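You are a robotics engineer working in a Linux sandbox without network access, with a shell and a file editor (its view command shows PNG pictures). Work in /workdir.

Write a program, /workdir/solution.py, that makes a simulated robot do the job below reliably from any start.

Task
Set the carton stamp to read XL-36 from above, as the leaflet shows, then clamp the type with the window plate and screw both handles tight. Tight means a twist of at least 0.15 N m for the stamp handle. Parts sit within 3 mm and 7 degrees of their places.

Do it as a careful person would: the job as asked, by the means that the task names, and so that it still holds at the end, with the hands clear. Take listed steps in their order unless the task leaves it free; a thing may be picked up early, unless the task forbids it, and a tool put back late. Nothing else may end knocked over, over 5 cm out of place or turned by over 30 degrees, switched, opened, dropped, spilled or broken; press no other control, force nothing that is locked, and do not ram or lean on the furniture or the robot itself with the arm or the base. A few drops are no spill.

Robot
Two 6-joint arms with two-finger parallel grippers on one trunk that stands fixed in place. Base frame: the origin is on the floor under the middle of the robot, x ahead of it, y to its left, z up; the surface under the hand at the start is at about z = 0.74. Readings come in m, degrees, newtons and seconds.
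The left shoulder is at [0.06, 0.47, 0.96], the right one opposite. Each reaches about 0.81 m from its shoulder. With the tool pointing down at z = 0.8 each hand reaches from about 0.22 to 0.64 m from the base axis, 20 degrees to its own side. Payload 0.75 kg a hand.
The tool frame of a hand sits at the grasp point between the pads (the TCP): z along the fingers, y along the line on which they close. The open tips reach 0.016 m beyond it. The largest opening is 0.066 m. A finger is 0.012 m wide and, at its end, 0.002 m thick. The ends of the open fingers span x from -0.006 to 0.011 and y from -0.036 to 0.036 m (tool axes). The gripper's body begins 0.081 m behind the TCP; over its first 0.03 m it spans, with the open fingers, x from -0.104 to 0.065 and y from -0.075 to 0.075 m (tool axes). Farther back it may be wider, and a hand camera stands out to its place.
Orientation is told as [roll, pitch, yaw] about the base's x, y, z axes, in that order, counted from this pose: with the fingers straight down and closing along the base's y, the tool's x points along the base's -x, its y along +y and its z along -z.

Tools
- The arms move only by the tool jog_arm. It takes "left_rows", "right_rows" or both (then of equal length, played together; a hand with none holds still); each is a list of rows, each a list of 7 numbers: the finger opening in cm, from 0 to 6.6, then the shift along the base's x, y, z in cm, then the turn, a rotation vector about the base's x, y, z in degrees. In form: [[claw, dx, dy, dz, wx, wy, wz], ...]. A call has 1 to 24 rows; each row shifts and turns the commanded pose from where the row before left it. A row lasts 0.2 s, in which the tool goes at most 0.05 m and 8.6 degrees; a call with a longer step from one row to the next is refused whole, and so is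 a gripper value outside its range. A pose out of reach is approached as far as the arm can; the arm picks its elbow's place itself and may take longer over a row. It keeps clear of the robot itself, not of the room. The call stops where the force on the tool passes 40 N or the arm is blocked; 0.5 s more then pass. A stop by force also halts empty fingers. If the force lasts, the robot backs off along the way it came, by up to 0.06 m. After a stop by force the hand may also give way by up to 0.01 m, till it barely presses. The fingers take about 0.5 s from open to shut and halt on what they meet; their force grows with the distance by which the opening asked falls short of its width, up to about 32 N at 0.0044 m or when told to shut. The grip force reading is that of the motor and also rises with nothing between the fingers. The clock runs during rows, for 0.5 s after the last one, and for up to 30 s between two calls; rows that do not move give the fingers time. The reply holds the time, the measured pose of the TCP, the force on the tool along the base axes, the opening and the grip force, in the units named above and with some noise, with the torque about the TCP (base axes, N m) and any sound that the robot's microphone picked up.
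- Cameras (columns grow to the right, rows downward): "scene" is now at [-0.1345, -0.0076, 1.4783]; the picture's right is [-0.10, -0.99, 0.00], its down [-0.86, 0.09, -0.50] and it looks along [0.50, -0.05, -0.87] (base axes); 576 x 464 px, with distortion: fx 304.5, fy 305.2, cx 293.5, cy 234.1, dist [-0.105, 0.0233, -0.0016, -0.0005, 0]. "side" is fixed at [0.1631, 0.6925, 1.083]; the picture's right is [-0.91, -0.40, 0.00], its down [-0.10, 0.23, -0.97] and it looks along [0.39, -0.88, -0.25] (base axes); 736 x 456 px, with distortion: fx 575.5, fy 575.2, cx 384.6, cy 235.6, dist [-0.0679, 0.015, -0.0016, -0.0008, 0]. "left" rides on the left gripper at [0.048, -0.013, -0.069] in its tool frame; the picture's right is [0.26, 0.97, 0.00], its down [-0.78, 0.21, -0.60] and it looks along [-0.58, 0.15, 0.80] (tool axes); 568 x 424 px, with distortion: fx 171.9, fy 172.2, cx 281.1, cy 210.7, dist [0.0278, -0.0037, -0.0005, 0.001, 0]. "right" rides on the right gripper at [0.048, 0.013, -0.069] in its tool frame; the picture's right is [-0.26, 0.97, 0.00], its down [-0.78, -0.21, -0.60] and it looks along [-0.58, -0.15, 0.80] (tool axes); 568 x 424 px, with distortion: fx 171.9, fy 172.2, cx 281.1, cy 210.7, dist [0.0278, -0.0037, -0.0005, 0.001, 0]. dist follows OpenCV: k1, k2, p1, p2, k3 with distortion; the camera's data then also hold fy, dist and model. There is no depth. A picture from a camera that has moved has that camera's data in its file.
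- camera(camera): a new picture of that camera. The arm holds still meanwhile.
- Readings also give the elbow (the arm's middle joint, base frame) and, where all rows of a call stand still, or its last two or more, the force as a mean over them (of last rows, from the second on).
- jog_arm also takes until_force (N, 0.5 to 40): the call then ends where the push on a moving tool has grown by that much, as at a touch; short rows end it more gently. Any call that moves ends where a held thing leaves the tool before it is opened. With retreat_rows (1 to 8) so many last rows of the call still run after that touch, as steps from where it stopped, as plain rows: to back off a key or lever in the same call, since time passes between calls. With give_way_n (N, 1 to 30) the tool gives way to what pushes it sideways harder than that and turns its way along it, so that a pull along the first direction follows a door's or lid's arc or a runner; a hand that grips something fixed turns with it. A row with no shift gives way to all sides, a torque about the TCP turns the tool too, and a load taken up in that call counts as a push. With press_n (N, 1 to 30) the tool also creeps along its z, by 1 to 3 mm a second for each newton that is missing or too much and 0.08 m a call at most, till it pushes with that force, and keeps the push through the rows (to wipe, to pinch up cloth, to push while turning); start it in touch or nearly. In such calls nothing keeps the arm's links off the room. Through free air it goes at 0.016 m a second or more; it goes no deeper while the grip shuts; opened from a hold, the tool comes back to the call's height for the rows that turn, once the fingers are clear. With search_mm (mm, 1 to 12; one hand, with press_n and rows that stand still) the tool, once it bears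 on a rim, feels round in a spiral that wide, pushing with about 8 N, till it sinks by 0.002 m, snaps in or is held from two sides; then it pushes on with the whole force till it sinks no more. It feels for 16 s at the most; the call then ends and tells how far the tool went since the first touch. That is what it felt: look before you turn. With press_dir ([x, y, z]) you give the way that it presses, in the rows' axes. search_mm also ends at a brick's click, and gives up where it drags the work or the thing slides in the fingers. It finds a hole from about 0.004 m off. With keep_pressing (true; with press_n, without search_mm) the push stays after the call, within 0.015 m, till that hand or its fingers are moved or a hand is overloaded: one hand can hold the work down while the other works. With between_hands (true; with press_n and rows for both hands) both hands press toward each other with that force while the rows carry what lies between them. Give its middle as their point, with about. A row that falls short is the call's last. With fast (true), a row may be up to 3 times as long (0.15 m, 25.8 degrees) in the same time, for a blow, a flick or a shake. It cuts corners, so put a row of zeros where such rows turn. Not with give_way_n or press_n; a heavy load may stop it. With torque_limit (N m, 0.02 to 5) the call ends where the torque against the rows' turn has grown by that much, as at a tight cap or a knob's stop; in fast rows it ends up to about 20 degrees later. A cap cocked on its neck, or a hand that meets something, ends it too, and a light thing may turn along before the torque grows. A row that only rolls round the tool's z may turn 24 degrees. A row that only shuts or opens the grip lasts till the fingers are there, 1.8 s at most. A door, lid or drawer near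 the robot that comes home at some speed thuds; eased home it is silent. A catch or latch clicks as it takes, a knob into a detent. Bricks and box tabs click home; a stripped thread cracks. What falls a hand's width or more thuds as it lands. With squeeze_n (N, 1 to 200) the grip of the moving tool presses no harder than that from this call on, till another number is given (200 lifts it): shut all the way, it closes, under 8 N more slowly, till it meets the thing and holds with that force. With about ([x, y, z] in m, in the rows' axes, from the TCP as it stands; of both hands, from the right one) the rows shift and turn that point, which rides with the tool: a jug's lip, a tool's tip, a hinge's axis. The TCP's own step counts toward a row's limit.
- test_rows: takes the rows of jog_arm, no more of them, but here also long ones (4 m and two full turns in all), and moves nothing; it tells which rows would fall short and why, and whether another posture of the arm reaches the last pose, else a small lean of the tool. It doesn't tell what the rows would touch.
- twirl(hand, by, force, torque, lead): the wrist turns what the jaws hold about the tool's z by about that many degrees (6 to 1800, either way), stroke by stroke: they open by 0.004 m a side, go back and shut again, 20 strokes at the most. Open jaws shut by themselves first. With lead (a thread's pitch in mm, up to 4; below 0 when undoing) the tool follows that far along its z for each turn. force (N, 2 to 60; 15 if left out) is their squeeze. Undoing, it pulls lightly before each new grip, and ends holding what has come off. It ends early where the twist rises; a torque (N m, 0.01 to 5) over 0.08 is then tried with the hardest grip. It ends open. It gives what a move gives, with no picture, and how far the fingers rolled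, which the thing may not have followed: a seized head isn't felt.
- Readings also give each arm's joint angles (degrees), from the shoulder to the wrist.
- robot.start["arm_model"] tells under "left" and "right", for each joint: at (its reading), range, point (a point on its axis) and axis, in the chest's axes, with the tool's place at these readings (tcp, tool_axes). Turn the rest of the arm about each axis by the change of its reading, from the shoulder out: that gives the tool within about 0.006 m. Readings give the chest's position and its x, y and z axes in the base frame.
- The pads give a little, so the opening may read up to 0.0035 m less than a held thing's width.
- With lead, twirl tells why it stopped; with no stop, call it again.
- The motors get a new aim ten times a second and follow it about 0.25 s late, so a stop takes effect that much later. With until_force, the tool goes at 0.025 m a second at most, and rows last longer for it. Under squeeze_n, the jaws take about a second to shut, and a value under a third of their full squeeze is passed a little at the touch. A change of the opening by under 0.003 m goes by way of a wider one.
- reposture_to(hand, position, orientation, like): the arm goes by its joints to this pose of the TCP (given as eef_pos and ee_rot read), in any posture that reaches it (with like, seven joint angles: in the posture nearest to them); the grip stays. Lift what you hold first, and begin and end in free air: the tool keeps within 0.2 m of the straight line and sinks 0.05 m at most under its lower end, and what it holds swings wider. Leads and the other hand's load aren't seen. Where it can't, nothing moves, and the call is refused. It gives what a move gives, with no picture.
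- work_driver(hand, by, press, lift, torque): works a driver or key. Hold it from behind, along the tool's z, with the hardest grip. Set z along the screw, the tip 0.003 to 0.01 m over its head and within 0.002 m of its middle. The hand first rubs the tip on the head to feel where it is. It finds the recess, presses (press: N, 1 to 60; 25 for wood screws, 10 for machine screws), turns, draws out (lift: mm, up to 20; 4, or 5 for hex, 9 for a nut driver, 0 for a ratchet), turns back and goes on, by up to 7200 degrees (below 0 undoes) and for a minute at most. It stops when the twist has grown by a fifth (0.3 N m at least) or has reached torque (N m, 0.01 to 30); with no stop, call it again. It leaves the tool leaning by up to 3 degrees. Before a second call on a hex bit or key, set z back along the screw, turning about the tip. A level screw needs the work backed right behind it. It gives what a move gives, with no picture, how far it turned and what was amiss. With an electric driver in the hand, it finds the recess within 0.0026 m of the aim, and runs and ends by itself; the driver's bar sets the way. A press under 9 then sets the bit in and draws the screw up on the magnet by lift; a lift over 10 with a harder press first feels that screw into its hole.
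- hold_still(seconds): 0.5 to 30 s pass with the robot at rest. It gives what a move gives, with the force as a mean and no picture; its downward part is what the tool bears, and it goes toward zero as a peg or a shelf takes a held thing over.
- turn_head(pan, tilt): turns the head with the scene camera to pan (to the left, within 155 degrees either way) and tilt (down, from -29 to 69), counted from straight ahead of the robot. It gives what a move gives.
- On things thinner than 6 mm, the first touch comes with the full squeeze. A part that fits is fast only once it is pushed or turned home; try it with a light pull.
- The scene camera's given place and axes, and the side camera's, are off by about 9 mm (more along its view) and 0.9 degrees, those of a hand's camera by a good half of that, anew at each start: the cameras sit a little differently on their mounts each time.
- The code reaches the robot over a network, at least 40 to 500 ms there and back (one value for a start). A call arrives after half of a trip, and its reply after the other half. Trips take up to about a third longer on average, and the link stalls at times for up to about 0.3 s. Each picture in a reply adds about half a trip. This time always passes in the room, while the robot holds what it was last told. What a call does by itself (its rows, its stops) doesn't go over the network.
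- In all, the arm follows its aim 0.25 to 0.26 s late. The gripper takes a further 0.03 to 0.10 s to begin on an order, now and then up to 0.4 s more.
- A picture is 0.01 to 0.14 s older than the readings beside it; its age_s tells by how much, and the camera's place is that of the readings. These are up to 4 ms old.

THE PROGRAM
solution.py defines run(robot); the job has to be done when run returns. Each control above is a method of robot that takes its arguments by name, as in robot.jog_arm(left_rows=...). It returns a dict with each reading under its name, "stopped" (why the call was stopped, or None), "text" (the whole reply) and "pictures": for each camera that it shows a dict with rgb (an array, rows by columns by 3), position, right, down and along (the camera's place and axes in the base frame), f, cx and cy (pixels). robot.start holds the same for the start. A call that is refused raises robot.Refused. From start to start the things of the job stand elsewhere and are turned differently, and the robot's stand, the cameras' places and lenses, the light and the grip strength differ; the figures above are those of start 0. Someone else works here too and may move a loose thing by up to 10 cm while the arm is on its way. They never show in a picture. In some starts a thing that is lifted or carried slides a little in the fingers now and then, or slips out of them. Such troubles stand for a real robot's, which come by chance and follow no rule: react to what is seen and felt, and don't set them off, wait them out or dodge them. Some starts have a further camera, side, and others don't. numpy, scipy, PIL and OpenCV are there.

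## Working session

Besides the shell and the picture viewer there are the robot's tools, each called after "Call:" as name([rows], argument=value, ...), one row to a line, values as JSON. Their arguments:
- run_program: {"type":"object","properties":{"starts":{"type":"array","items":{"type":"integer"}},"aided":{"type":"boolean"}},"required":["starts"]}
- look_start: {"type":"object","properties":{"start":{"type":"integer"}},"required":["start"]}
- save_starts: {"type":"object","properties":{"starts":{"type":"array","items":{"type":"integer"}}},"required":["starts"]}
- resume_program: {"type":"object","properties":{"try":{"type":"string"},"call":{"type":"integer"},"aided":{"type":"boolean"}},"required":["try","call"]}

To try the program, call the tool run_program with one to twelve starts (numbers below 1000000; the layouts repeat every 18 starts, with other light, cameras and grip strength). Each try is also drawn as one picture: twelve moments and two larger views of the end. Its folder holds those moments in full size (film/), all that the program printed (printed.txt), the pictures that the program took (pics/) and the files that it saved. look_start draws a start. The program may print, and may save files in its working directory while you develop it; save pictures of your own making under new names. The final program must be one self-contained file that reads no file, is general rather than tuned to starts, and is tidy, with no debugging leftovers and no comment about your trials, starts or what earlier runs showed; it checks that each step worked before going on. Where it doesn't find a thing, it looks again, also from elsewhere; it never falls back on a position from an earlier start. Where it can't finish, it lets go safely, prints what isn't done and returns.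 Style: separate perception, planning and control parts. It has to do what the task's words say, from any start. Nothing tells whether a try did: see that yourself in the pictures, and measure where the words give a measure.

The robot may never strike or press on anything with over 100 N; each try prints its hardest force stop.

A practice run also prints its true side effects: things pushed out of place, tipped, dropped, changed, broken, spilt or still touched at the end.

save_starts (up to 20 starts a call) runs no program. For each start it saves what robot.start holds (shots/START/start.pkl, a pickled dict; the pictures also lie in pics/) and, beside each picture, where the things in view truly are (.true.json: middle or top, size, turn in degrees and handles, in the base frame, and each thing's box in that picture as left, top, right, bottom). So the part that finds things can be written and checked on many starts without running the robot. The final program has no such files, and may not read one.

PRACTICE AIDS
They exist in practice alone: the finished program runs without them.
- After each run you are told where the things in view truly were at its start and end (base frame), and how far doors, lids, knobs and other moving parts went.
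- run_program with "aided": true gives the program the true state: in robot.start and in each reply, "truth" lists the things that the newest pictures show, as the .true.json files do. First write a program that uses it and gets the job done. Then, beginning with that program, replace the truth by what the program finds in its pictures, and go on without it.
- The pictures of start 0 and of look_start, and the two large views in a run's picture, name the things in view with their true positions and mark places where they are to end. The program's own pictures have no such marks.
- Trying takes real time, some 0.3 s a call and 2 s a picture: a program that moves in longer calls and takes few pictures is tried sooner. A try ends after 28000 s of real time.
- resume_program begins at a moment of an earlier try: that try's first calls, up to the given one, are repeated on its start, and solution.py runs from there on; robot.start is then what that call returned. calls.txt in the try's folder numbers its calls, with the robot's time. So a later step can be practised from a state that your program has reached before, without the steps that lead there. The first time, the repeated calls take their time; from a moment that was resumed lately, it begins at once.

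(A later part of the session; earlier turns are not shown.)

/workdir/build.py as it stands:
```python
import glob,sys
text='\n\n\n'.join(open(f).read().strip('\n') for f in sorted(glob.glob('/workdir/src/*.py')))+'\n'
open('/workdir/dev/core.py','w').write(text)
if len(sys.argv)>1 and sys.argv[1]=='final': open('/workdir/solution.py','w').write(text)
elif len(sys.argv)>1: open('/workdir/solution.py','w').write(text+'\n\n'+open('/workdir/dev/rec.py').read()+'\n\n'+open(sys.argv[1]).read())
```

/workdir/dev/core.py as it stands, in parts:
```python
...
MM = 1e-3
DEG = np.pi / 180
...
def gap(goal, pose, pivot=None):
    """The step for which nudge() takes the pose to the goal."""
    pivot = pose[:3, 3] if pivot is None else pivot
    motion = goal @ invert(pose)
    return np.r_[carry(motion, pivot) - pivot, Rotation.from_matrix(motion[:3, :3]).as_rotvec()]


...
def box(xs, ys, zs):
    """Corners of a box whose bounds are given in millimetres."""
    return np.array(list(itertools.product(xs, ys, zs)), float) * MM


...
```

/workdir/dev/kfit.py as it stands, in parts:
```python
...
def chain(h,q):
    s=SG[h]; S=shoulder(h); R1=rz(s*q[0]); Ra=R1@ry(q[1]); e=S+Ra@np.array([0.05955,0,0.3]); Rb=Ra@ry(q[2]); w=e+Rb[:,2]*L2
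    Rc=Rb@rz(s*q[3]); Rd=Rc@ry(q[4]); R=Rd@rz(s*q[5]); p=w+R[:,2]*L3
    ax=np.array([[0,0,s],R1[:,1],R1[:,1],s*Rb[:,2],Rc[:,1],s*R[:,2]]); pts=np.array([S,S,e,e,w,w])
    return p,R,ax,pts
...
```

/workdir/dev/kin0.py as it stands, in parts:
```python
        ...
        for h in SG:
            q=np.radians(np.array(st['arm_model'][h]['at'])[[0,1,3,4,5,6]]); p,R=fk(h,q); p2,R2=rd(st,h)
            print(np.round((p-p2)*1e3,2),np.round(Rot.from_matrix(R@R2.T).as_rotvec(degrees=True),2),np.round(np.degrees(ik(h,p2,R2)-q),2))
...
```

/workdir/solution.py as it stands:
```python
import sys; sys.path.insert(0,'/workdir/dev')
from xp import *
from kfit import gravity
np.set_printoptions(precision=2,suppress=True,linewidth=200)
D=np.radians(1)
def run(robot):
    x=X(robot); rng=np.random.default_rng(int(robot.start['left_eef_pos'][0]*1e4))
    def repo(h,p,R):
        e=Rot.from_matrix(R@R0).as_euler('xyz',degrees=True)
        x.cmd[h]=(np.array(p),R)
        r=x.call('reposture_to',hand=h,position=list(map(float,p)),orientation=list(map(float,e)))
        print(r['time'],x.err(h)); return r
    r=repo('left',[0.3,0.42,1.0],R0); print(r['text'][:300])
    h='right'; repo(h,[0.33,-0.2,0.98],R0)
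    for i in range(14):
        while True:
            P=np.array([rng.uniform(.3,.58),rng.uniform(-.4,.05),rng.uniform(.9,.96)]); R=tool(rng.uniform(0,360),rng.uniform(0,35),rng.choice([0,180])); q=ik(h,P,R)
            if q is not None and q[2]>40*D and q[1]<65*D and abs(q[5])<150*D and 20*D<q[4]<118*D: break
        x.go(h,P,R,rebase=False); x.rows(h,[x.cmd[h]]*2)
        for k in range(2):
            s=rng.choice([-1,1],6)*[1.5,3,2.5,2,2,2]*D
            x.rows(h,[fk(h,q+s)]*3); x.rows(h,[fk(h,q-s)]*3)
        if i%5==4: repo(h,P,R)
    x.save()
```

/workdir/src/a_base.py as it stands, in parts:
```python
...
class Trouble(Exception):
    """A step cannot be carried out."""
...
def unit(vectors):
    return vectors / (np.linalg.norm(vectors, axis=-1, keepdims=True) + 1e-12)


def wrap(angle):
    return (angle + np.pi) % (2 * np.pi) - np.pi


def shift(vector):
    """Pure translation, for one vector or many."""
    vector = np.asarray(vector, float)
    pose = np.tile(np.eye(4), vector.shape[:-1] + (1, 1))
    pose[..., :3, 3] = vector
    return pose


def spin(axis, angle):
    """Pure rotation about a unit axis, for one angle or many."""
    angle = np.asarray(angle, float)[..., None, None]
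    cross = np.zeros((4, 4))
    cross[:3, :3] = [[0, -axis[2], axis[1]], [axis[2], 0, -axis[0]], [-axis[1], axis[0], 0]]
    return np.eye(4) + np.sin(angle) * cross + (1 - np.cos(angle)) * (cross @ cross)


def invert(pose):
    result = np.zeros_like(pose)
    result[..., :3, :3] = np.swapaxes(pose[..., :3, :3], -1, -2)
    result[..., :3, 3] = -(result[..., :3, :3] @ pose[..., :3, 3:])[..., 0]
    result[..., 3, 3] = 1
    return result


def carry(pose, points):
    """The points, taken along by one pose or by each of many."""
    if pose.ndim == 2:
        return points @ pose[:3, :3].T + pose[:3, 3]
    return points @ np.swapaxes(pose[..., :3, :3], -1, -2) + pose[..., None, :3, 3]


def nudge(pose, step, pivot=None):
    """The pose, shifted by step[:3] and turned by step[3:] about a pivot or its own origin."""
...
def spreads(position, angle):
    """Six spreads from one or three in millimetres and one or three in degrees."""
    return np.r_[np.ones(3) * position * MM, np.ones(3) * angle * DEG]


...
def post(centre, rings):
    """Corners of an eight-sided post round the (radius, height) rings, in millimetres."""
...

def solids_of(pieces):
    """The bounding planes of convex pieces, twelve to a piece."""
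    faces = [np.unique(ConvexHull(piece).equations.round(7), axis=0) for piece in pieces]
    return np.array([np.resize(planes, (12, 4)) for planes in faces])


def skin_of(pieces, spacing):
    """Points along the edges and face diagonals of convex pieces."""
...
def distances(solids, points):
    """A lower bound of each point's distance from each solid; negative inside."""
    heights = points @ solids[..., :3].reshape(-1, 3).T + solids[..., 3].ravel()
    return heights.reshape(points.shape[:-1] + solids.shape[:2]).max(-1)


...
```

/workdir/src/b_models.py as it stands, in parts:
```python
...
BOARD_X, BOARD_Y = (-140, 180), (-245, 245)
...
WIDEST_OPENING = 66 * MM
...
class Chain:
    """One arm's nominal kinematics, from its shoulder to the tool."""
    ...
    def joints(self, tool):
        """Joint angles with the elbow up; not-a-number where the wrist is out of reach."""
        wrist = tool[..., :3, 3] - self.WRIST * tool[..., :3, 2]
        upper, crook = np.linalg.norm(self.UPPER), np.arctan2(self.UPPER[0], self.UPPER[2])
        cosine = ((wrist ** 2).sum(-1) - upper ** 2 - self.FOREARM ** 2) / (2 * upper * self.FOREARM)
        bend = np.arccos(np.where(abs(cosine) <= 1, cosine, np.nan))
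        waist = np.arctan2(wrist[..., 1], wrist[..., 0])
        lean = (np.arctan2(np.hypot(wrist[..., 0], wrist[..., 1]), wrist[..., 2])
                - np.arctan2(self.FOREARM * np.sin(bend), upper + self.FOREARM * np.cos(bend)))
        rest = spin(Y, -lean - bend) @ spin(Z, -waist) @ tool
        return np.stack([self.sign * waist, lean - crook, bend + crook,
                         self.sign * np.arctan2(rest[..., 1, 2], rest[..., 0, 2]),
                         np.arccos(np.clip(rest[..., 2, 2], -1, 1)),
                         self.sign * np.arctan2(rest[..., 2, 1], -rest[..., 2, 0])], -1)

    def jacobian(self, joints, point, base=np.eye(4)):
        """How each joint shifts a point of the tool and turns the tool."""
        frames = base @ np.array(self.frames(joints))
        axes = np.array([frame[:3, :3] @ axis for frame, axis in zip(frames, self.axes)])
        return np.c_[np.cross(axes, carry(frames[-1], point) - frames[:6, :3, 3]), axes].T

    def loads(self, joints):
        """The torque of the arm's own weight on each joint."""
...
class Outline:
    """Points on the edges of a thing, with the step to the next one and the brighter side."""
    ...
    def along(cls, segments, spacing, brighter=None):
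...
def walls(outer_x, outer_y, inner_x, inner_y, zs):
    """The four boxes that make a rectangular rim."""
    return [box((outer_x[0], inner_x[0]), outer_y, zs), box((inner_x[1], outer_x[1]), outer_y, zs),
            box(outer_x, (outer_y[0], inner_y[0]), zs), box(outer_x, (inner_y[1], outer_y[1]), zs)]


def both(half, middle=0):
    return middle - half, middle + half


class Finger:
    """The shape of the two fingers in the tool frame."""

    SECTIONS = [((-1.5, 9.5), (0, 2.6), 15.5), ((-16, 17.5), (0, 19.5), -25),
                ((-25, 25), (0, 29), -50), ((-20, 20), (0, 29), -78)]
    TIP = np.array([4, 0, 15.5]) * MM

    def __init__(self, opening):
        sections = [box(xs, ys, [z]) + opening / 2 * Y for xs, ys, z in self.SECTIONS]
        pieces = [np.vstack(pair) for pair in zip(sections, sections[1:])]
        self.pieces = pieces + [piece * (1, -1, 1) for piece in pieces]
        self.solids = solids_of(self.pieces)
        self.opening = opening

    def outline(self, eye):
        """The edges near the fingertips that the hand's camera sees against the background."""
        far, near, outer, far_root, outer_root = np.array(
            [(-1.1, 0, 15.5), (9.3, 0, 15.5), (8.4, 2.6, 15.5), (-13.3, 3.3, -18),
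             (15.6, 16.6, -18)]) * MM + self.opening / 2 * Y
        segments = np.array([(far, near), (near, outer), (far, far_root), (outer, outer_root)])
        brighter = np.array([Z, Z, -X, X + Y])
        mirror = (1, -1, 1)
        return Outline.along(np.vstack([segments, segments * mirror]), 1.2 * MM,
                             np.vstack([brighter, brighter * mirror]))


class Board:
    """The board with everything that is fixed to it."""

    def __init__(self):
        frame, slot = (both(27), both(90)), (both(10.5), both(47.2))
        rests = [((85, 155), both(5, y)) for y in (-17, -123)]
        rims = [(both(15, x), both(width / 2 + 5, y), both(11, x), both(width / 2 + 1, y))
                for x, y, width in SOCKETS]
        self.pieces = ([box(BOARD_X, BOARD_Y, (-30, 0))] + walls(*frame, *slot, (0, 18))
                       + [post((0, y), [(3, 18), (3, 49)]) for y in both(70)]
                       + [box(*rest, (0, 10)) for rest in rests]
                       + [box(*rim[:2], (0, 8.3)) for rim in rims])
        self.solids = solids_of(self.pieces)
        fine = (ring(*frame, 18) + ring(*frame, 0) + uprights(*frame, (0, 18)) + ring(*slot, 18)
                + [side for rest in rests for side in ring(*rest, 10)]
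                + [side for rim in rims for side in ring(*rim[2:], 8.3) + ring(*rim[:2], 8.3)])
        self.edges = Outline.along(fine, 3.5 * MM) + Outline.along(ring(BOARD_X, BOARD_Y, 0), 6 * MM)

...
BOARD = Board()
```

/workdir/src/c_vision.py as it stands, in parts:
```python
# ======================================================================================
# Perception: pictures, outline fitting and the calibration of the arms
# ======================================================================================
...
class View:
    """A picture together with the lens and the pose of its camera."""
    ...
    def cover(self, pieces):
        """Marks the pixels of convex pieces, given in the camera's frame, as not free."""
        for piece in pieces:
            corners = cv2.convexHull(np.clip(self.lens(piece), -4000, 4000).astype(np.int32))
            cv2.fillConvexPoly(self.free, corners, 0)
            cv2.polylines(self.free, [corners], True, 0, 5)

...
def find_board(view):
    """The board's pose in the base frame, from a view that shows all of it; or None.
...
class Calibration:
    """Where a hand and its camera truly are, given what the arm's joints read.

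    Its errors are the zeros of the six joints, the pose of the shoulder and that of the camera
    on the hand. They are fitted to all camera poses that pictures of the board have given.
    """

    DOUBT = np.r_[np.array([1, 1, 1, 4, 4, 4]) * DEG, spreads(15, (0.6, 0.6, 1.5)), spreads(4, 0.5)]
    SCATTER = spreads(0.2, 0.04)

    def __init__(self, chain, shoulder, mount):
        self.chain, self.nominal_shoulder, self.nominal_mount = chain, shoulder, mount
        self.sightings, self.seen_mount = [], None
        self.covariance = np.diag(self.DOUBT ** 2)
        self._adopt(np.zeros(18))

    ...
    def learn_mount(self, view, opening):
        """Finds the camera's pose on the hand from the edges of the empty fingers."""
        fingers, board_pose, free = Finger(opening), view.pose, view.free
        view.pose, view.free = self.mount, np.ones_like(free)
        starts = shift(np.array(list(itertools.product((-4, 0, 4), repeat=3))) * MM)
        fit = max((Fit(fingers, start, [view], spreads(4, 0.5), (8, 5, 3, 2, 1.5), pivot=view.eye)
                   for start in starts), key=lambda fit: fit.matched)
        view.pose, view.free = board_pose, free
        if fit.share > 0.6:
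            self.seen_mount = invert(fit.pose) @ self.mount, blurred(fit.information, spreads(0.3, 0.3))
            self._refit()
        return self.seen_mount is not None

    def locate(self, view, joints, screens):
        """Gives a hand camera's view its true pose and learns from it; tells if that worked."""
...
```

View /workdir/tmp/a.png

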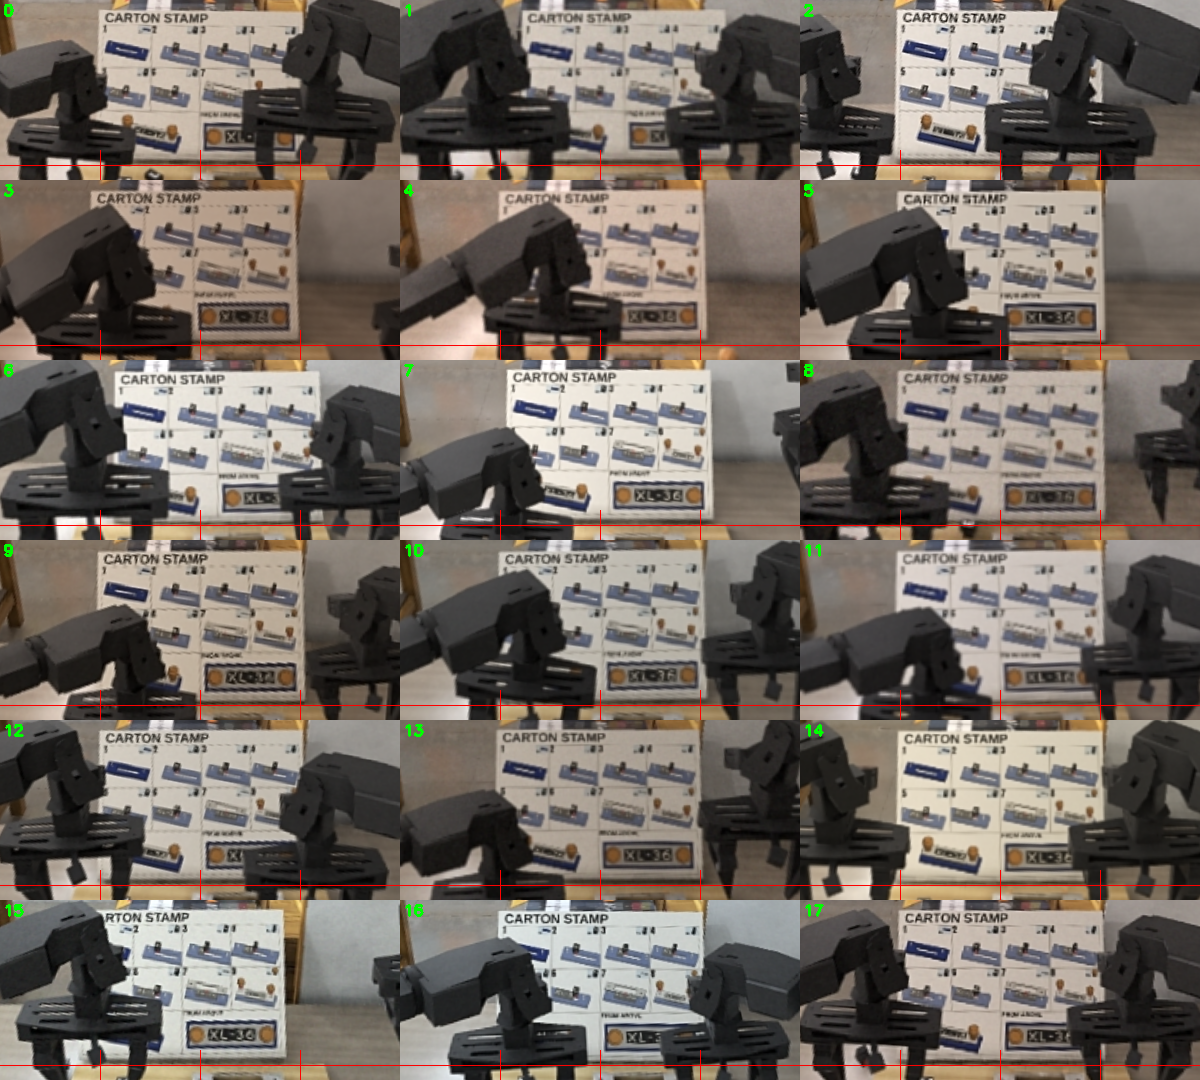

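```bash
cd /workdir; python - <<'E'
import re
p='src/b_models.py'; s=open(p).read()
s=s.replace('"""Joint angles with the elbow up; not-a-number where the wrist is out of reach."""','"""Joint angles with the elbow up; it is straight where the wrist is out of reach."""')
s=s.replace("bend = np.arccos(np.where(abs(cosine) <= 1, cosine, np.nan))","bend = np.arccos(np.clip(cosine, -1, 1))")
a=s.index('class Finger:'); b=s.index('class Board:')
s=s[:a]+'''class Hand:
    """The shape of a hand in its tool frame."""

    SECTIONS = [((-1.5, 9.5), (0, 2.6), 15.5), ((-16, 17.5), (0, 19.5), -25),
                ((-25, 25), (0, 29), -50), ((-20, 20), (0, 29), -78)]
    TIP = np.array([4, 0, 15.5]) * MM

    def __init__(self, sign):
        sections = [box(xs, ys, [z]) for xs, ys, z in self.SECTIONS]
        self.finger = [np.vstack(pair) for pair in zip(sections, sections[1:])]
        body = [box(both(18), both(75), (-92, -81)), box(both(32), both(75), (-103, -92)),
                box((30, 68), both(14, 13 * sign), (-100, -68)),
                box((-115, -30), both(24), (-137, -95)), box((-35, 30), both(35), (-230, -100))]
        finger = np.vstack([skin_of(self.finger[:1], 5 * MM), skin_of(self.finger[1:], 12 * MM)])
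        body = skin_of(body, 25 * MM)
        self._skin = np.vstack([finger, finger * (1, -1, 1), body])
        self._sides = np.outer(np.repeat([0.5, -0.5, 0], [len(finger), len(finger), len(body)]), Y)
        self.margins = np.interp(self._skin[:, 2], [-0.08, -0.02, 0.01], [7 * MM, 2 * MM, 0])

    def skin(self, opening):
        return self._skin + opening * self._sides

    def fingers(self, opening):
        pieces = [piece + opening / 2 * Y for piece in self.finger]
        return pieces + [piece * (1, -1, 1) for piece in pieces]


class Fingertips:
    """The edges of the empty fingers that a hand's camera sees against the background."""

    solids = ()

    def __init__(self, opening):
        far, near, outer, far_root, outer_root = np.array(
            [(-1.1, 0, 15.5), (9.3, 0, 15.5), (8.4, 2.6, 15.5), (-13.3, 3.3, -18),
             (15.6, 16.6, -18)]) * MM + opening / 2 * Y
        segments = np.array([(far, near), (near, outer), (far, far_root), (outer, outer_root)])
        brighter = np.array([Z, Z, -X - Y, X + Y])
        mirror = (1, -1, 1)
        self.edges = Outline.along(np.vstack([segments, segments * mirror]), 1.2 * MM,
                                   np.vstack([brighter, brighter * mirror]))

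    def outline(self, eye):
        return self.edges


'''+s[b:]
s=s.replace('''        self.solids = solids_of(self.pieces)
        fine =''','''        self.solids = solids_of(self.pieces)
        leaflet = np.vstack([box((192, 420), both(255), [-11]), box((322, 420), both(255), [270])])
        self.surroundings = solids_of([leaflet, box(both(900), both(900), (-90, -11))])
        fine =''')
s=s.replace("self.pieces = ([box(BOARD_X","pieces = ([box(BOARD_X").replace("solids_of(self.pieces)\n        leaflet","solids_of(pieces)\n        leaflet")
s=s.replace('''                       + [post((0, y), [(3, 18), (3, 49)]) for y in both(70)]
                       + [box(*rest, (0, 10)) for rest in rests]
                       + [box(*rim[:2], (0, 8.3)) for rim in rims])''','''                  + [post((0, y), [(3, 18), (3, 49)]) for y in both(70)]
                  + [box(*rest, (0, 10)) for rest in rests]
                  + [piece for rim in rims for piece in walls(*rim, (0, 8.3))])''')
open(p,'w').write(s)
p='src/c_vision.py'; s=open(p).read()
s=s.replace("Finger(opening)","Fingertips(opening)").replace("spreads(15, (0.6, 0.6, 1.5))","spreads((20, 20, 8), (0.6, 0.6, 1.5))")
open(p,'w').write(s)
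E
cat > src/e_motion.py <<'E'
# ======================================================================================
# Planning: reach, clearance, viewpoints and routes
# ======================================================================================

LOWEST_JOINTS = np.array([-120, -60, 28, -165, 12, -168]) * DEG
HIGHEST_JOINTS = np.array([120, 69, 150, 165, 123, 168]) * DEG
TRAVEL_HEIGHT = 66 * MM
DOWN = spin(Y, np.pi)


def leaning(azimuth, tilt, roll):
    """The tool pointing down with its wrist leaning to the azimuth; roll 0 puts its camera low."""
    return spin(Z, azimuth + np.pi) @ spin(Y, -tilt) @ DOWN @ spin(Z, roll)


def strain(joints):
    """How awkward postures are: 0 when easy, 1 at a joint's limit, infinite beyond."""
    room = np.minimum(joints - LOWEST_JOINTS, HIGHEST_JOINTS - joints)
    easy = np.array([10, 8, 18, 20, 15, 15]) * DEG
    return np.where(room.min(-1) < 0, np.inf, (np.clip(1 - room / easy, 0, 1) ** 2).max(-1))


def effort(start, joints):
    """Roughly the seconds that it takes to go from one posture to others."""
    return (abs(joints - start) * (3.5, 3.5, 2, 1.6, 1.6, 1.6)).max(-1)


def nearby(solids, points, margin):
    """The solids that may come within the margin of the points."""
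    corners = np.array(list(itertools.product(*zip(points.min(0), points.max(0)))))
    heights = corners @ solids[..., :3].reshape(-1, 3).T + solids[..., 3].ravel()
    return solids[heights.min(0).reshape(solids.shape[:2]).max(-1) < margin]


def clearance(solids, points, margins=0.0, enough=0.025):
    """The smallest gap between the solids and points with margins round them."""
    margins, smallest = np.broadcast_to(margins, len(points)), enough
    low = points[:, 2] < TRAVEL_HEIGHT
    for chosen in (low, ~low):
        near = nearby(solids, points[chosen], enough) if chosen.any() else ()
        if len(near):
            smallest = min(smallest, (distances(near, points[chosen]).min(-1) - margins[chosen]).min())
    return smallest


def viewpoint(arm, solids, target, distance, sideways=None):
    """A tool pose from which the hand's camera sees the target well; or None.

    The camera looks down at it or, given a level direction, aslant from that side.
    """
    azimuths, tilts, rolls, ranges = np.array(list(itertools.product(
        np.arange(0, 360, 20) * DEG, np.arange(5, 66, 12) * DEG, np.arange(0, 360, 30) * DEG,
        distance * np.array([1, 1.25, 1.6])))).T
    tools = leaning(azimuths, tilts, rolls)
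    sight = tools[:, :3, :3] @ unit(np.array([-0.12, -0.05 * arm.chain.sign, 1]))
    tools[:, :3, 3] = target - sight * ranges[:, None] - tools[:, :3, :3] @ arm.calibration.mount[:3, 3]
    joints = arm.calibration.joints(tools)
    wanted = -Z if sideways is None else -unit(sideways + Z)
    costs = (3 * strain(joints) + 0.5 * effort(arm.joints, joints) + 25 * (1 - sight @ wanted)
             + 8 * (ranges / distance - 1))
    skin = arm.hand.skin(WIDEST_OPENING)
    for index in np.argsort(costs)[:300]:
        points = carry(tools[index], skin)
        if (np.isfinite(costs[index]) and points[:, 2].min() > TRAVEL_HEIGHT - 6 * MM
                and clearance(solids, points) > 0.02):
            return tools[index]
    return None


def straight(arm, start, goal, point=np.zeros(3)):
    """Postures that take a point of the tool along a line while the tool turns evenly."""
    pivot = carry(start, point)
    step = gap(goal, start, pivot)
    count = 2 + int(max(np.linalg.norm(step[:3]) / (5 * MM), np.linalg.norm(step[3:]) / (2 * DEG)))
    return arm.calibration.joints(np.array([nudge(start, share * step, pivot)
                                            for share in np.linspace(0, 1, count)]))


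def route(arm, solids, goal, load):
    """Postures that lift the hand and its load (points in the tool frame), cross over, go down."""
    skin = np.vstack([arm.hand.skin(WIDEST_OPENING), load])

    def raised(joints, height):
        tools = arm.calibration.tool(joints)
        lowest = carry(tools, skin)[..., 2].min(-1)
        lifted = arm.calibration.joints(shift(np.maximum(height - lowest, 0)[..., None] * Z) @ tools)
        return np.clip(joints + wrap(lifted - joints), LOWEST_JOINTS - 4 * DEG, HIGHEST_JOINTS + 2 * DEG)

    end = arm.calibration.joints(goal)
    for height, drawn_in in itertools.product(TRAVEL_HEIGHT + np.array([0, 0.045, 0.09]), (0, 1, 2)):
        first, last = raised(arm.joints, height), raised(end, height)
        shares = np.linspace(0, 1, 6 + int(8 * effort(first, last)))[:, None]
        bow = drawn_in * np.sin(np.pi * shares) * np.array([0, -14, 18, 0, 0, 0]) * DEG
        across = raised(first + shares * (last - first) + bow, height)
        gaps = [clearance(solids, carry(tool, skin)) for tool in arm.calibration.tool(across)]
        if min(gaps) >= min(12 * MM, gaps[0] - MM, gaps[-1] - MM):
            return np.vstack([straight(arm, arm.tool, arm.calibration.tool(first)), across,
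                              straight(arm, arm.calibration.tool(last), goal)])
    raise Trouble(f"no clear way for the {arm.name} hand")


def paced(chain, path, speed):
    """One posture to a row along the path, with a gentle start and stop."""
    tools = chain.tool(path)
    shifts = np.linalg.norm(np.diff(tools[:, :3, 3], axis=0), axis=1)
    turns = Rotation.from_matrix(tools[1:, :3, :3] @ np.swapaxes(tools[:-1, :3, :3], 1, 2)).magnitude()
    progress = np.r_[0, np.cumsum(np.maximum(shifts / (0.2 * speed), turns / (7.6 * DEG)) + 1e-9)]
    count = int(np.ceil(progress[-1] + 0.9))
    paces = np.minimum(np.minimum(np.arange(count), np.arange(count)[::-1]) * 0.5 + 0.5, 1)
    marks = np.cumsum(paces) / paces.sum() * progress[-1]
    return np.array([np.interp(marks, progress, joint) for joint in path.T]).T
E
cat > src/g_control.py <<'E'
# ======================================================================================
# Control: the soft arms
# ======================================================================================

class Arm:
    """Moves one arm, making up for the sag and the friction of its joints."""

    SAG = np.array([0, 0.15, 0.15, 0.55, 0.55, 0]) * DEG
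    FRICTION = np.array([0.06, 0.15, 0.34, 0.12, 0.12, 0.1]) * DEG
    FRICTION_PER_LOAD = np.array([0, 0.085, 0, 0, 0, 0]) * DEG
    EASE = np.array([1, 0.65, 0.7, 1, 1, 1])
    ROWS_PER_CALL = 24

    def __init__(self, robot, name):
        self.robot, self.name = robot, name
        sign = 1 if name == "right" else -1
        self.chain, self.hand = Chain(sign), Hand(sign)
        start = robot.start
        self.shoulder = shift(np.round(start["chest position"], 3) + start["arm_model"][name]["point"][1])
        self.mount = invert(self._tool_read(start)) @ View(start["pictures"][name]).stated
        self.calibration = self.command = None
        self.lean, self.bias = np.zeros(6), np.zeros(6)
        self.aperture = WIDEST_OPENING
        self._read(start)

    def _tool_read(self, reply):
        tool = shift(reply[f"{self.name}_eef_pos"])
        tool[:3, :3] = Rotation.from_euler("xyz", reply[f"{self.name}_ee_rot"], degrees=True).as_matrix()
        return tool @ DOWN

    def _read(self, reply):
        self.joints = self.chain.joints(invert(self.shoulder) @ self._tool_read(reply))
        self.opening = reply[f"{self.name}_width"]
        self.reply = reply

    @property
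    def tool(self):
        return self.calibration.tool(self.joints)

    def _friction(self, joints):
        return self.FRICTION + self.FRICTION_PER_LOAD * abs(self.chain.loads(joints))

    def _aim(self, joints, lean):
        """The command, in the base frame, under which the joints come to rest at these angles."""
        aim = joints + self.bias - self.SAG * self.chain.loads(joints) + lean * self._friction(joints)
        return self.shoulder @ self.chain.tool(aim)

    def reposture(self, joints):
        """Goes to the posture in free air; afterwards the command is known again."""
        self.bias, self.lean = np.zeros(6), np.zeros(6)
        self.command = self._aim(joints, self.lean)
        orientation = Rotation.from_matrix((self.command @ DOWN)[:3, :3]).as_euler("xyz", degrees=True)
        self._read(self.robot.reposture_to(
            hand=self.name, position=self.command[:3, 3].tolist(), orientation=orientation.tolist(),
            like=np.insert(joints / DEG, 2, 0).tolist()))

    def _send(self, aims, **options):
        """Takes the command through the aims, a row each; tells why it stopped early, if so."""
        rows = []
        for aim in aims:
            step = gap(aim, self.command) / spreads(10, 1)
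            count = 1 + int(max(np.linalg.norm(step[:3]) / 4.9, np.linalg.norm(step[3:]) / 8.5))
            rows += [[100 * self.aperture] + (step / count).tolist()] * count
            self.command = aim
        for first in range(0, len(rows), self.ROWS_PER_CALL):
            self._read(self.robot.jog_arm(
                **{f"{self.name}_rows": rows[first:first + self.ROWS_PER_CALL]}, **options))
            if self.reply["stopped"]:
                return self.reply["stopped"]
        return None

    def follow(self, postures, free=True, **options):
        """Goes through the postures, a row each. In free air it learns from what is left over."""
        motions = np.diff(np.vstack([self.joints, postures]), axis=0)
        leans = []
        for motion in motions:
            self.lean = np.where(abs(motion) > 0.005 * DEG, np.sign(motion), self.lean)
            leans.append(self.lean)
        self.lean = np.clip(self.lean, -self.EASE, self.EASE)
        stopped = self._send(self._aim(np.vstack([self.joints, postures, postures[-1], postures[-1]]),
                                       np.array([leans[0]] + leans + [leans[-1], self.lean])), **options)
        if free and not stopped:
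            self.bias += np.clip(postures[-1] - self.joints, -DEG, DEG)
        return stopped

    def glide(self, goal, speed=0.1, **options):
        """Goes to the goal in a straight line."""
        return self.follow(paced(self.chain, straight(self, self.tool, goal), speed), **options)

    def travel(self, path, speed=0.2):
        self.bias *= 0.5
        return self.follow(paced(self.chain, path, speed))

    def settle(self, goal, point, spread, rounds=6):
        """Creeps up on the goal until the pose at a point of the tool is within the spread.

        The stiffer joints move only when that is worth their uncertainty.
        """
        for _ in range(rounds):
            miss = gap(goal, self.tool, carry(self.tool, point)) / spread
            if abs(miss).max() <= 1:
                return True
            slope = self.calibration.jacobian(self.joints, point) / spread[:, None]
            options = []
            for used in itertools.product((0, 1), repeat=3):
                step = np.linalg.lstsq(slope * (used + (1, 1, 1)), miss, rcond=1e-6)[0] * (used + (1, 1, 1))
                doubt = (step != 0) * (0.03 * DEG + 0.25 * self._friction(self.joints) * (step * self.lean <= 0))
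                options.append((((slope @ step - miss) ** 2).sum() + ((slope * doubt) ** 2).sum(), tuple(step)))
            if self.follow((self.joints + min(options)[1])[None]):
                return False
        return abs(gap(goal, self.tool, carry(self.tool, point)) / spread).max() <= 1

    def grip(self, aperture, **options):
        """Opens or shuts the fingers with the arm at rest."""
        self.aperture = aperture
        return self._send([self.command], **options)

    def picture(self):
        """A view from the hand's camera with the fingers marked; the joints are read from it."""
        view = View(self.robot.camera(camera=self.name)["pictures"][self.name])
        joints = self.chain.joints(invert(self.shoulder) @ view.stated @ invert(self.mount))
        self.bias += self.joints - joints
        self.joints = joints
        return view
E
cat > dev/rec.py <<'E'
import pickle as _pickle, time as _time
class Recorder:
    def __init__(s,robot):
        s._r=robot; s.start=robot.start; s.Refused=robot.Refused; s.f=open('log.pkl','wb'); _pickle.dump(robot.start,s.f); s.n=0; s.truth={}; s.last=robot.start; s._t(robot.start)
    def _t(s,r):
        if r.get('truth'): s.truth=r['truth']
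    def __getattr__(s,name):
        def call(**k):
            try: r=getattr(s._r,name)(**k)
            except s._r.Refused as e:
                _pickle.dump((name,k,{'refused':str(e)}),s.f); s.f.flush(); raise
            s.n+=1; _pickle.dump((name,k,r),s.f); s.f.flush(); s._t(r)
            if 'time' in r: s.last=r
            return r
        return call
E
cat > dev/x1.py <<'E'
np.set_printoptions(precision=2,suppress=True,linewidth=200)
def look(arm):
    v=arm.picture(); c=arm.calibration
    if c.seen_mount is None: c.learn_mount(v,arm.opening)
    v.cover([carry(invert(c.mount),p) for p in arm.hand.fingers(arm.opening)])
    before=c.tool(arm.joints)@c.mount; ok=c.locate(v,arm.joints,())
    return v,ok,gap(v.pose,before)/spreads(1,1)
def run(robot):
    robot=Recorder(robot); arms={n:Arm(robot,n) for n in('left','right')}
    for a in arms.values(): a.reposture(np.array([5,-10,105,0,85,5])*DEG)
    robot.turn_head(pan=0,tilt=50)
    v=View(robot.camera(camera='scene')['pictures']['scene']); B=find_board(v)
    S=np.concatenate([BOARD.solids,BOARD.surroundings]); none=np.zeros((0,3))
    for a in arms.values(): a.calibration=Calibration(a.chain,invert(B)@a.shoulder,a.mount)
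    a=arms['right']
    for tgt,d in (((0,0,0),.26),((-.06,-.15,0),.18),((0,.05,0),.17),((-.08,0,0),.16)):
        a.travel(route(a,S,viewpoint(a,S,np.array(tgt),d),none)); print(look(a)[1:],robot.last['time'])
    rng=np.random.default_rng(0); pt=np.array([4,0,35])*MM
    for i in range(8):
        G=shift([0,rng.uniform(-.04,.04),.085])@leaning(-90*DEG,30*DEG,np.pi*(i>3))
        a.glide(shift([0,0,.04])@G) if i!=0 and i!=4 else a.travel(route(a,S,shift([0,0,.04])@G,none))
        e=lambda:gap(G,a.tool,carry(a.tool,pt))/spreads(1,1)
        a.glide(G); print('glide',e(),'bias',a.bias/DEG)
        for k in range(7):
            if a.settle(G,pt,spreads((.25,.25,.5),.7),1): break
            print('   ',e())
        print('  ok',e(),k); print('  look',look(a)[2],e())
    print(robot.last['time'],a.calibration.errors[:6]/DEG,a.calibration.errors[12:15]/MM)
E
python build.py dev/x1.py; python - <<'E'
import sys; sys.path.insert(0,'/workdir/dev')
from dbg import *
print(len(Hand(1)._skin),len(BOARD.solids),len(BOARD.edges.points))
c=Chain(1); print(c.tool(np.array([5,-10,105,0,85,5])*DEG))
E
```

```text
664 41 1186
[[-1.   -0.   -0.    0.3 ]
 [ 0.    1.   -0.    0.03]
 [ 0.   -0.   -1.    0.08]
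 [ 0.    0.    0.    1.  ]]
```

Call:
run_program(starts=[0], aided=true)

```text
start 0: the program ran to its end; ended at 130 s after 90 calls; force stops 0; side effects: none; picture: runs/011_start0/film.png
truly, at the start (base frame, m): letter x type middle [0.446, 0.059, 0.767], turned 155.0 degrees; letter l type middle [0.637, 0.067, 0.767], turned -38.0 degrees; dash type middle [0.459, -0.103, 0.767], turned 97.0 degrees; figure three type middle [0.389, 0.217, 0.767], turned 41.0 degrees; figure six type middle [0.519, 0.259, 0.756], turned 48.0 degrees; window plate middle [0.64, -0.09, 0.763], turned -90.0 degrees; stamp handle middle [0.525, -0.284, 0.764], turned -86.0 degrees; stamp handle middle [0.493, -0.22, 0.775], turned 104.0 degrees; figure two type middle [0.455, 0.12, 0.767], turned -90.0 degrees; figure four type middle [0.535, 0.12, 0.767], turned -90.0 degrees; stamp frame middle [0.52, -0.02, 0.775], turned -90.0 degrees; letter m type middle [0.615, 0.12, 0.767], turned -90.0 degrees; stamp board middle [0.54, -0.02, 0.75], turned -90.0 degrees
truly, at the end (base frame, m): letter x type middle [0.446, 0.059, 0.767], turned 155.0 degrees; letter l type middle [0.637, 0.067, 0.767], turned -38.0 degrees; dash type middle [0.459, -0.103, 0.767], turned 97.0 degrees; figure three type middle [0.389, 0.217, 0.767], turned 41.0 degrees; figure six type middle [0.519, 0.259, 0.756], turned 48.0 degrees; window plate middle [0.64, -0.09, 0.763], turned -90.0 degrees; stamp handle middle [0.525, -0.284, 0.764], turned -86.0 degrees; stamp handle middle [0.493, -0.22, 0.775], turned 104.0 degrees; stamp frame middle [0.52, -0.02, 0.775], turned -90.0 degrees; stamp board middle [0.54, -0.02, 0.75], turned -90.0 degrees; figure four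 type middle [0.535, 0.12, 0.767], turned -90.0 degrees; figure two type middle [0.455, 0.12, 0.767], turned -90.0 degrees; letter m type middle [0.615, 0.12, 0.767], turned -90.0 degrees; stamp leaflet middle [0.818, -0.02, 0.873], turned -91.0 degrees
78 -0.56 -0.07] 6
  look [ 0.11  0.37  0.24 -0.06 -0.01  0.05] [ 2.14  1.12  2.75 -0.82 -0.68 -0.17]
glide [ 2.16  0.4  -0.81  0.25 -0.01 -0.26] bias [-0.02  0.29 -0.6   0.04  0.44  0.12]
    [ 0.09  0.1   0.83  0.43 -0.01  0.13]
    [-0.24 -1.98  0.14 -0.18  0.2  -0.01]
  ok [ 0.01 -0.12  0.5  -0.05 -0.05 -0.06] 2
  look [ 0.21  0.14  0.29 -0.01 -0.02  0.04] [ 0.38  0.22  0.51 -0.15 -0.17 -0.12]
glide [ 0.01  0.39 -9.24  0.06 -0.25  0.25] bias [ 0.06  0.84 -0.09  0.38  0.13 -0.25]
    [-0.55 -1.96 -8.64 -0.57  0.22 -0.14]
    [ 1.15  2.65  6.67  0.39 -0.1  -0.02]
    [ 2.27  1.18  5.51  0.02 -0.41  0.03]
    [ 0.59  0.33  2.32 -0.13  0.01  0.06]
    [-0.26 -0.07  0.69 -0.14  0.    0.35]
    [ 2.18  0.94  6.27 -0.09 -0.24 -0.06]
    [ 1.85  2.86  9.1   0.42 -0.47  0.6 ]
  ok [ 1.85  2.86  9.1   0.42 -0.47  0.6 ] 6
  look [ 0.02 -0.31 -0.22  0.02 -0.03 -0.11] [ 1.65  3.42  9.11  0.51 -0.55  0.62]
glide [ 3.78  3.49 18.57  0.8  -0.71 -0.41] bias [ 0.12  2.08 -1.6  -0.2   1.5   1.02]
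    [10.17  9.42 35.08  2.17 -2.2   0.03]
    [14.02 13.01 44.34  3.14 -3.51  0.56]
    [13.24 13.35 38.76  3.23 -3.32  0.44]
    [16.42 13.97 36.53  3.37 -4.14  0.52]
    [13.09  9.27 21.55  2.41 -3.19 -0.16]
    [ 9.01  8.26 19.28  1.82 -1.78 -0.07]
    [ 9.9   9.12 15.95  2.23 -2.31  0.21]
  ok [ 9.9   9.12 15.95  2.23 -2.31  0.21] 6
  look [-0.31 -0.54 -0.28 -0.04 -0.02 -0.12] [ 9.8   9.87 15.98  2.3  -2.37  0.26]
glide [ 3.53 -0.18  6.45  0.8  -1.68 -0.93] bias [ 0.05  2.43 -6.54 -0.06  4.05  1.47]
    [ 0.95 -0.77 -2.91  1.02 -0.93 -1.69]
    [-0.12 -1.41 -3.27  0.92 -1.15 -0.9 ]
    [-0.17 -0.48 -3.83  1.23 -1.3  -0.9 ]
    [-1.53  0.2   0.92  1.33 -1.38 -0.85]
    [-0.03  1.93  5.3   1.67 -1.71 -0.62]
    [ 1.71  1.2   4.69  1.4  -1.9  -1.11]
    [ 0.33 -0.25 -2.5   1.28 -2.02 -0.81]
  ok [ 0.33 -0.25 -2.5   1.28 -2.02 -0.81] 6
  look [ 0.28 -0.04 -0.19 -0.03  0.01 -0.06] [ 0.41  0.45 -2.42  1.38 -2.1  -0.79]
glide [ 0.14  0.1   1.27  0.02 -0.22  0.14] bias [ 0.09  1.6  -5.21 -0.34  3.02  2.09]
    [ 1.15  0.14  0.34 -0.33 -0.6  -0.26]
    [-0.43 -0.8  -1.65 -0.47 -0.26 -0.37]
    [-0.44 -0.05  0.71 -0.35 -0.52  0.19]
    [ 0.15  0.39  0.97 -0.24 -0.5  -0.31]
    [-0.46 -0.26 -1.2  -0.36 -0.33 -0.43]
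    [-0.45 -0.16 -0.1  -0.37 -0.24 -0.37]
    [ 0.4   0.56  2.24 -0.33 -0.6  -0.15]
  ok [ 0.4   0.56  2.24 -0.33 -0.6  -0.15] 6
  look [ 0.48  0.09 -0.05  0.03  0.02 -0.01] [ 0.61  0.83  2.12 -0.25 -0.66 -0.17]
129.6 [-0.17  0.49 -0.54  1.05 -1.55  5.18] [-0.82 -1.89 -0.49]
```

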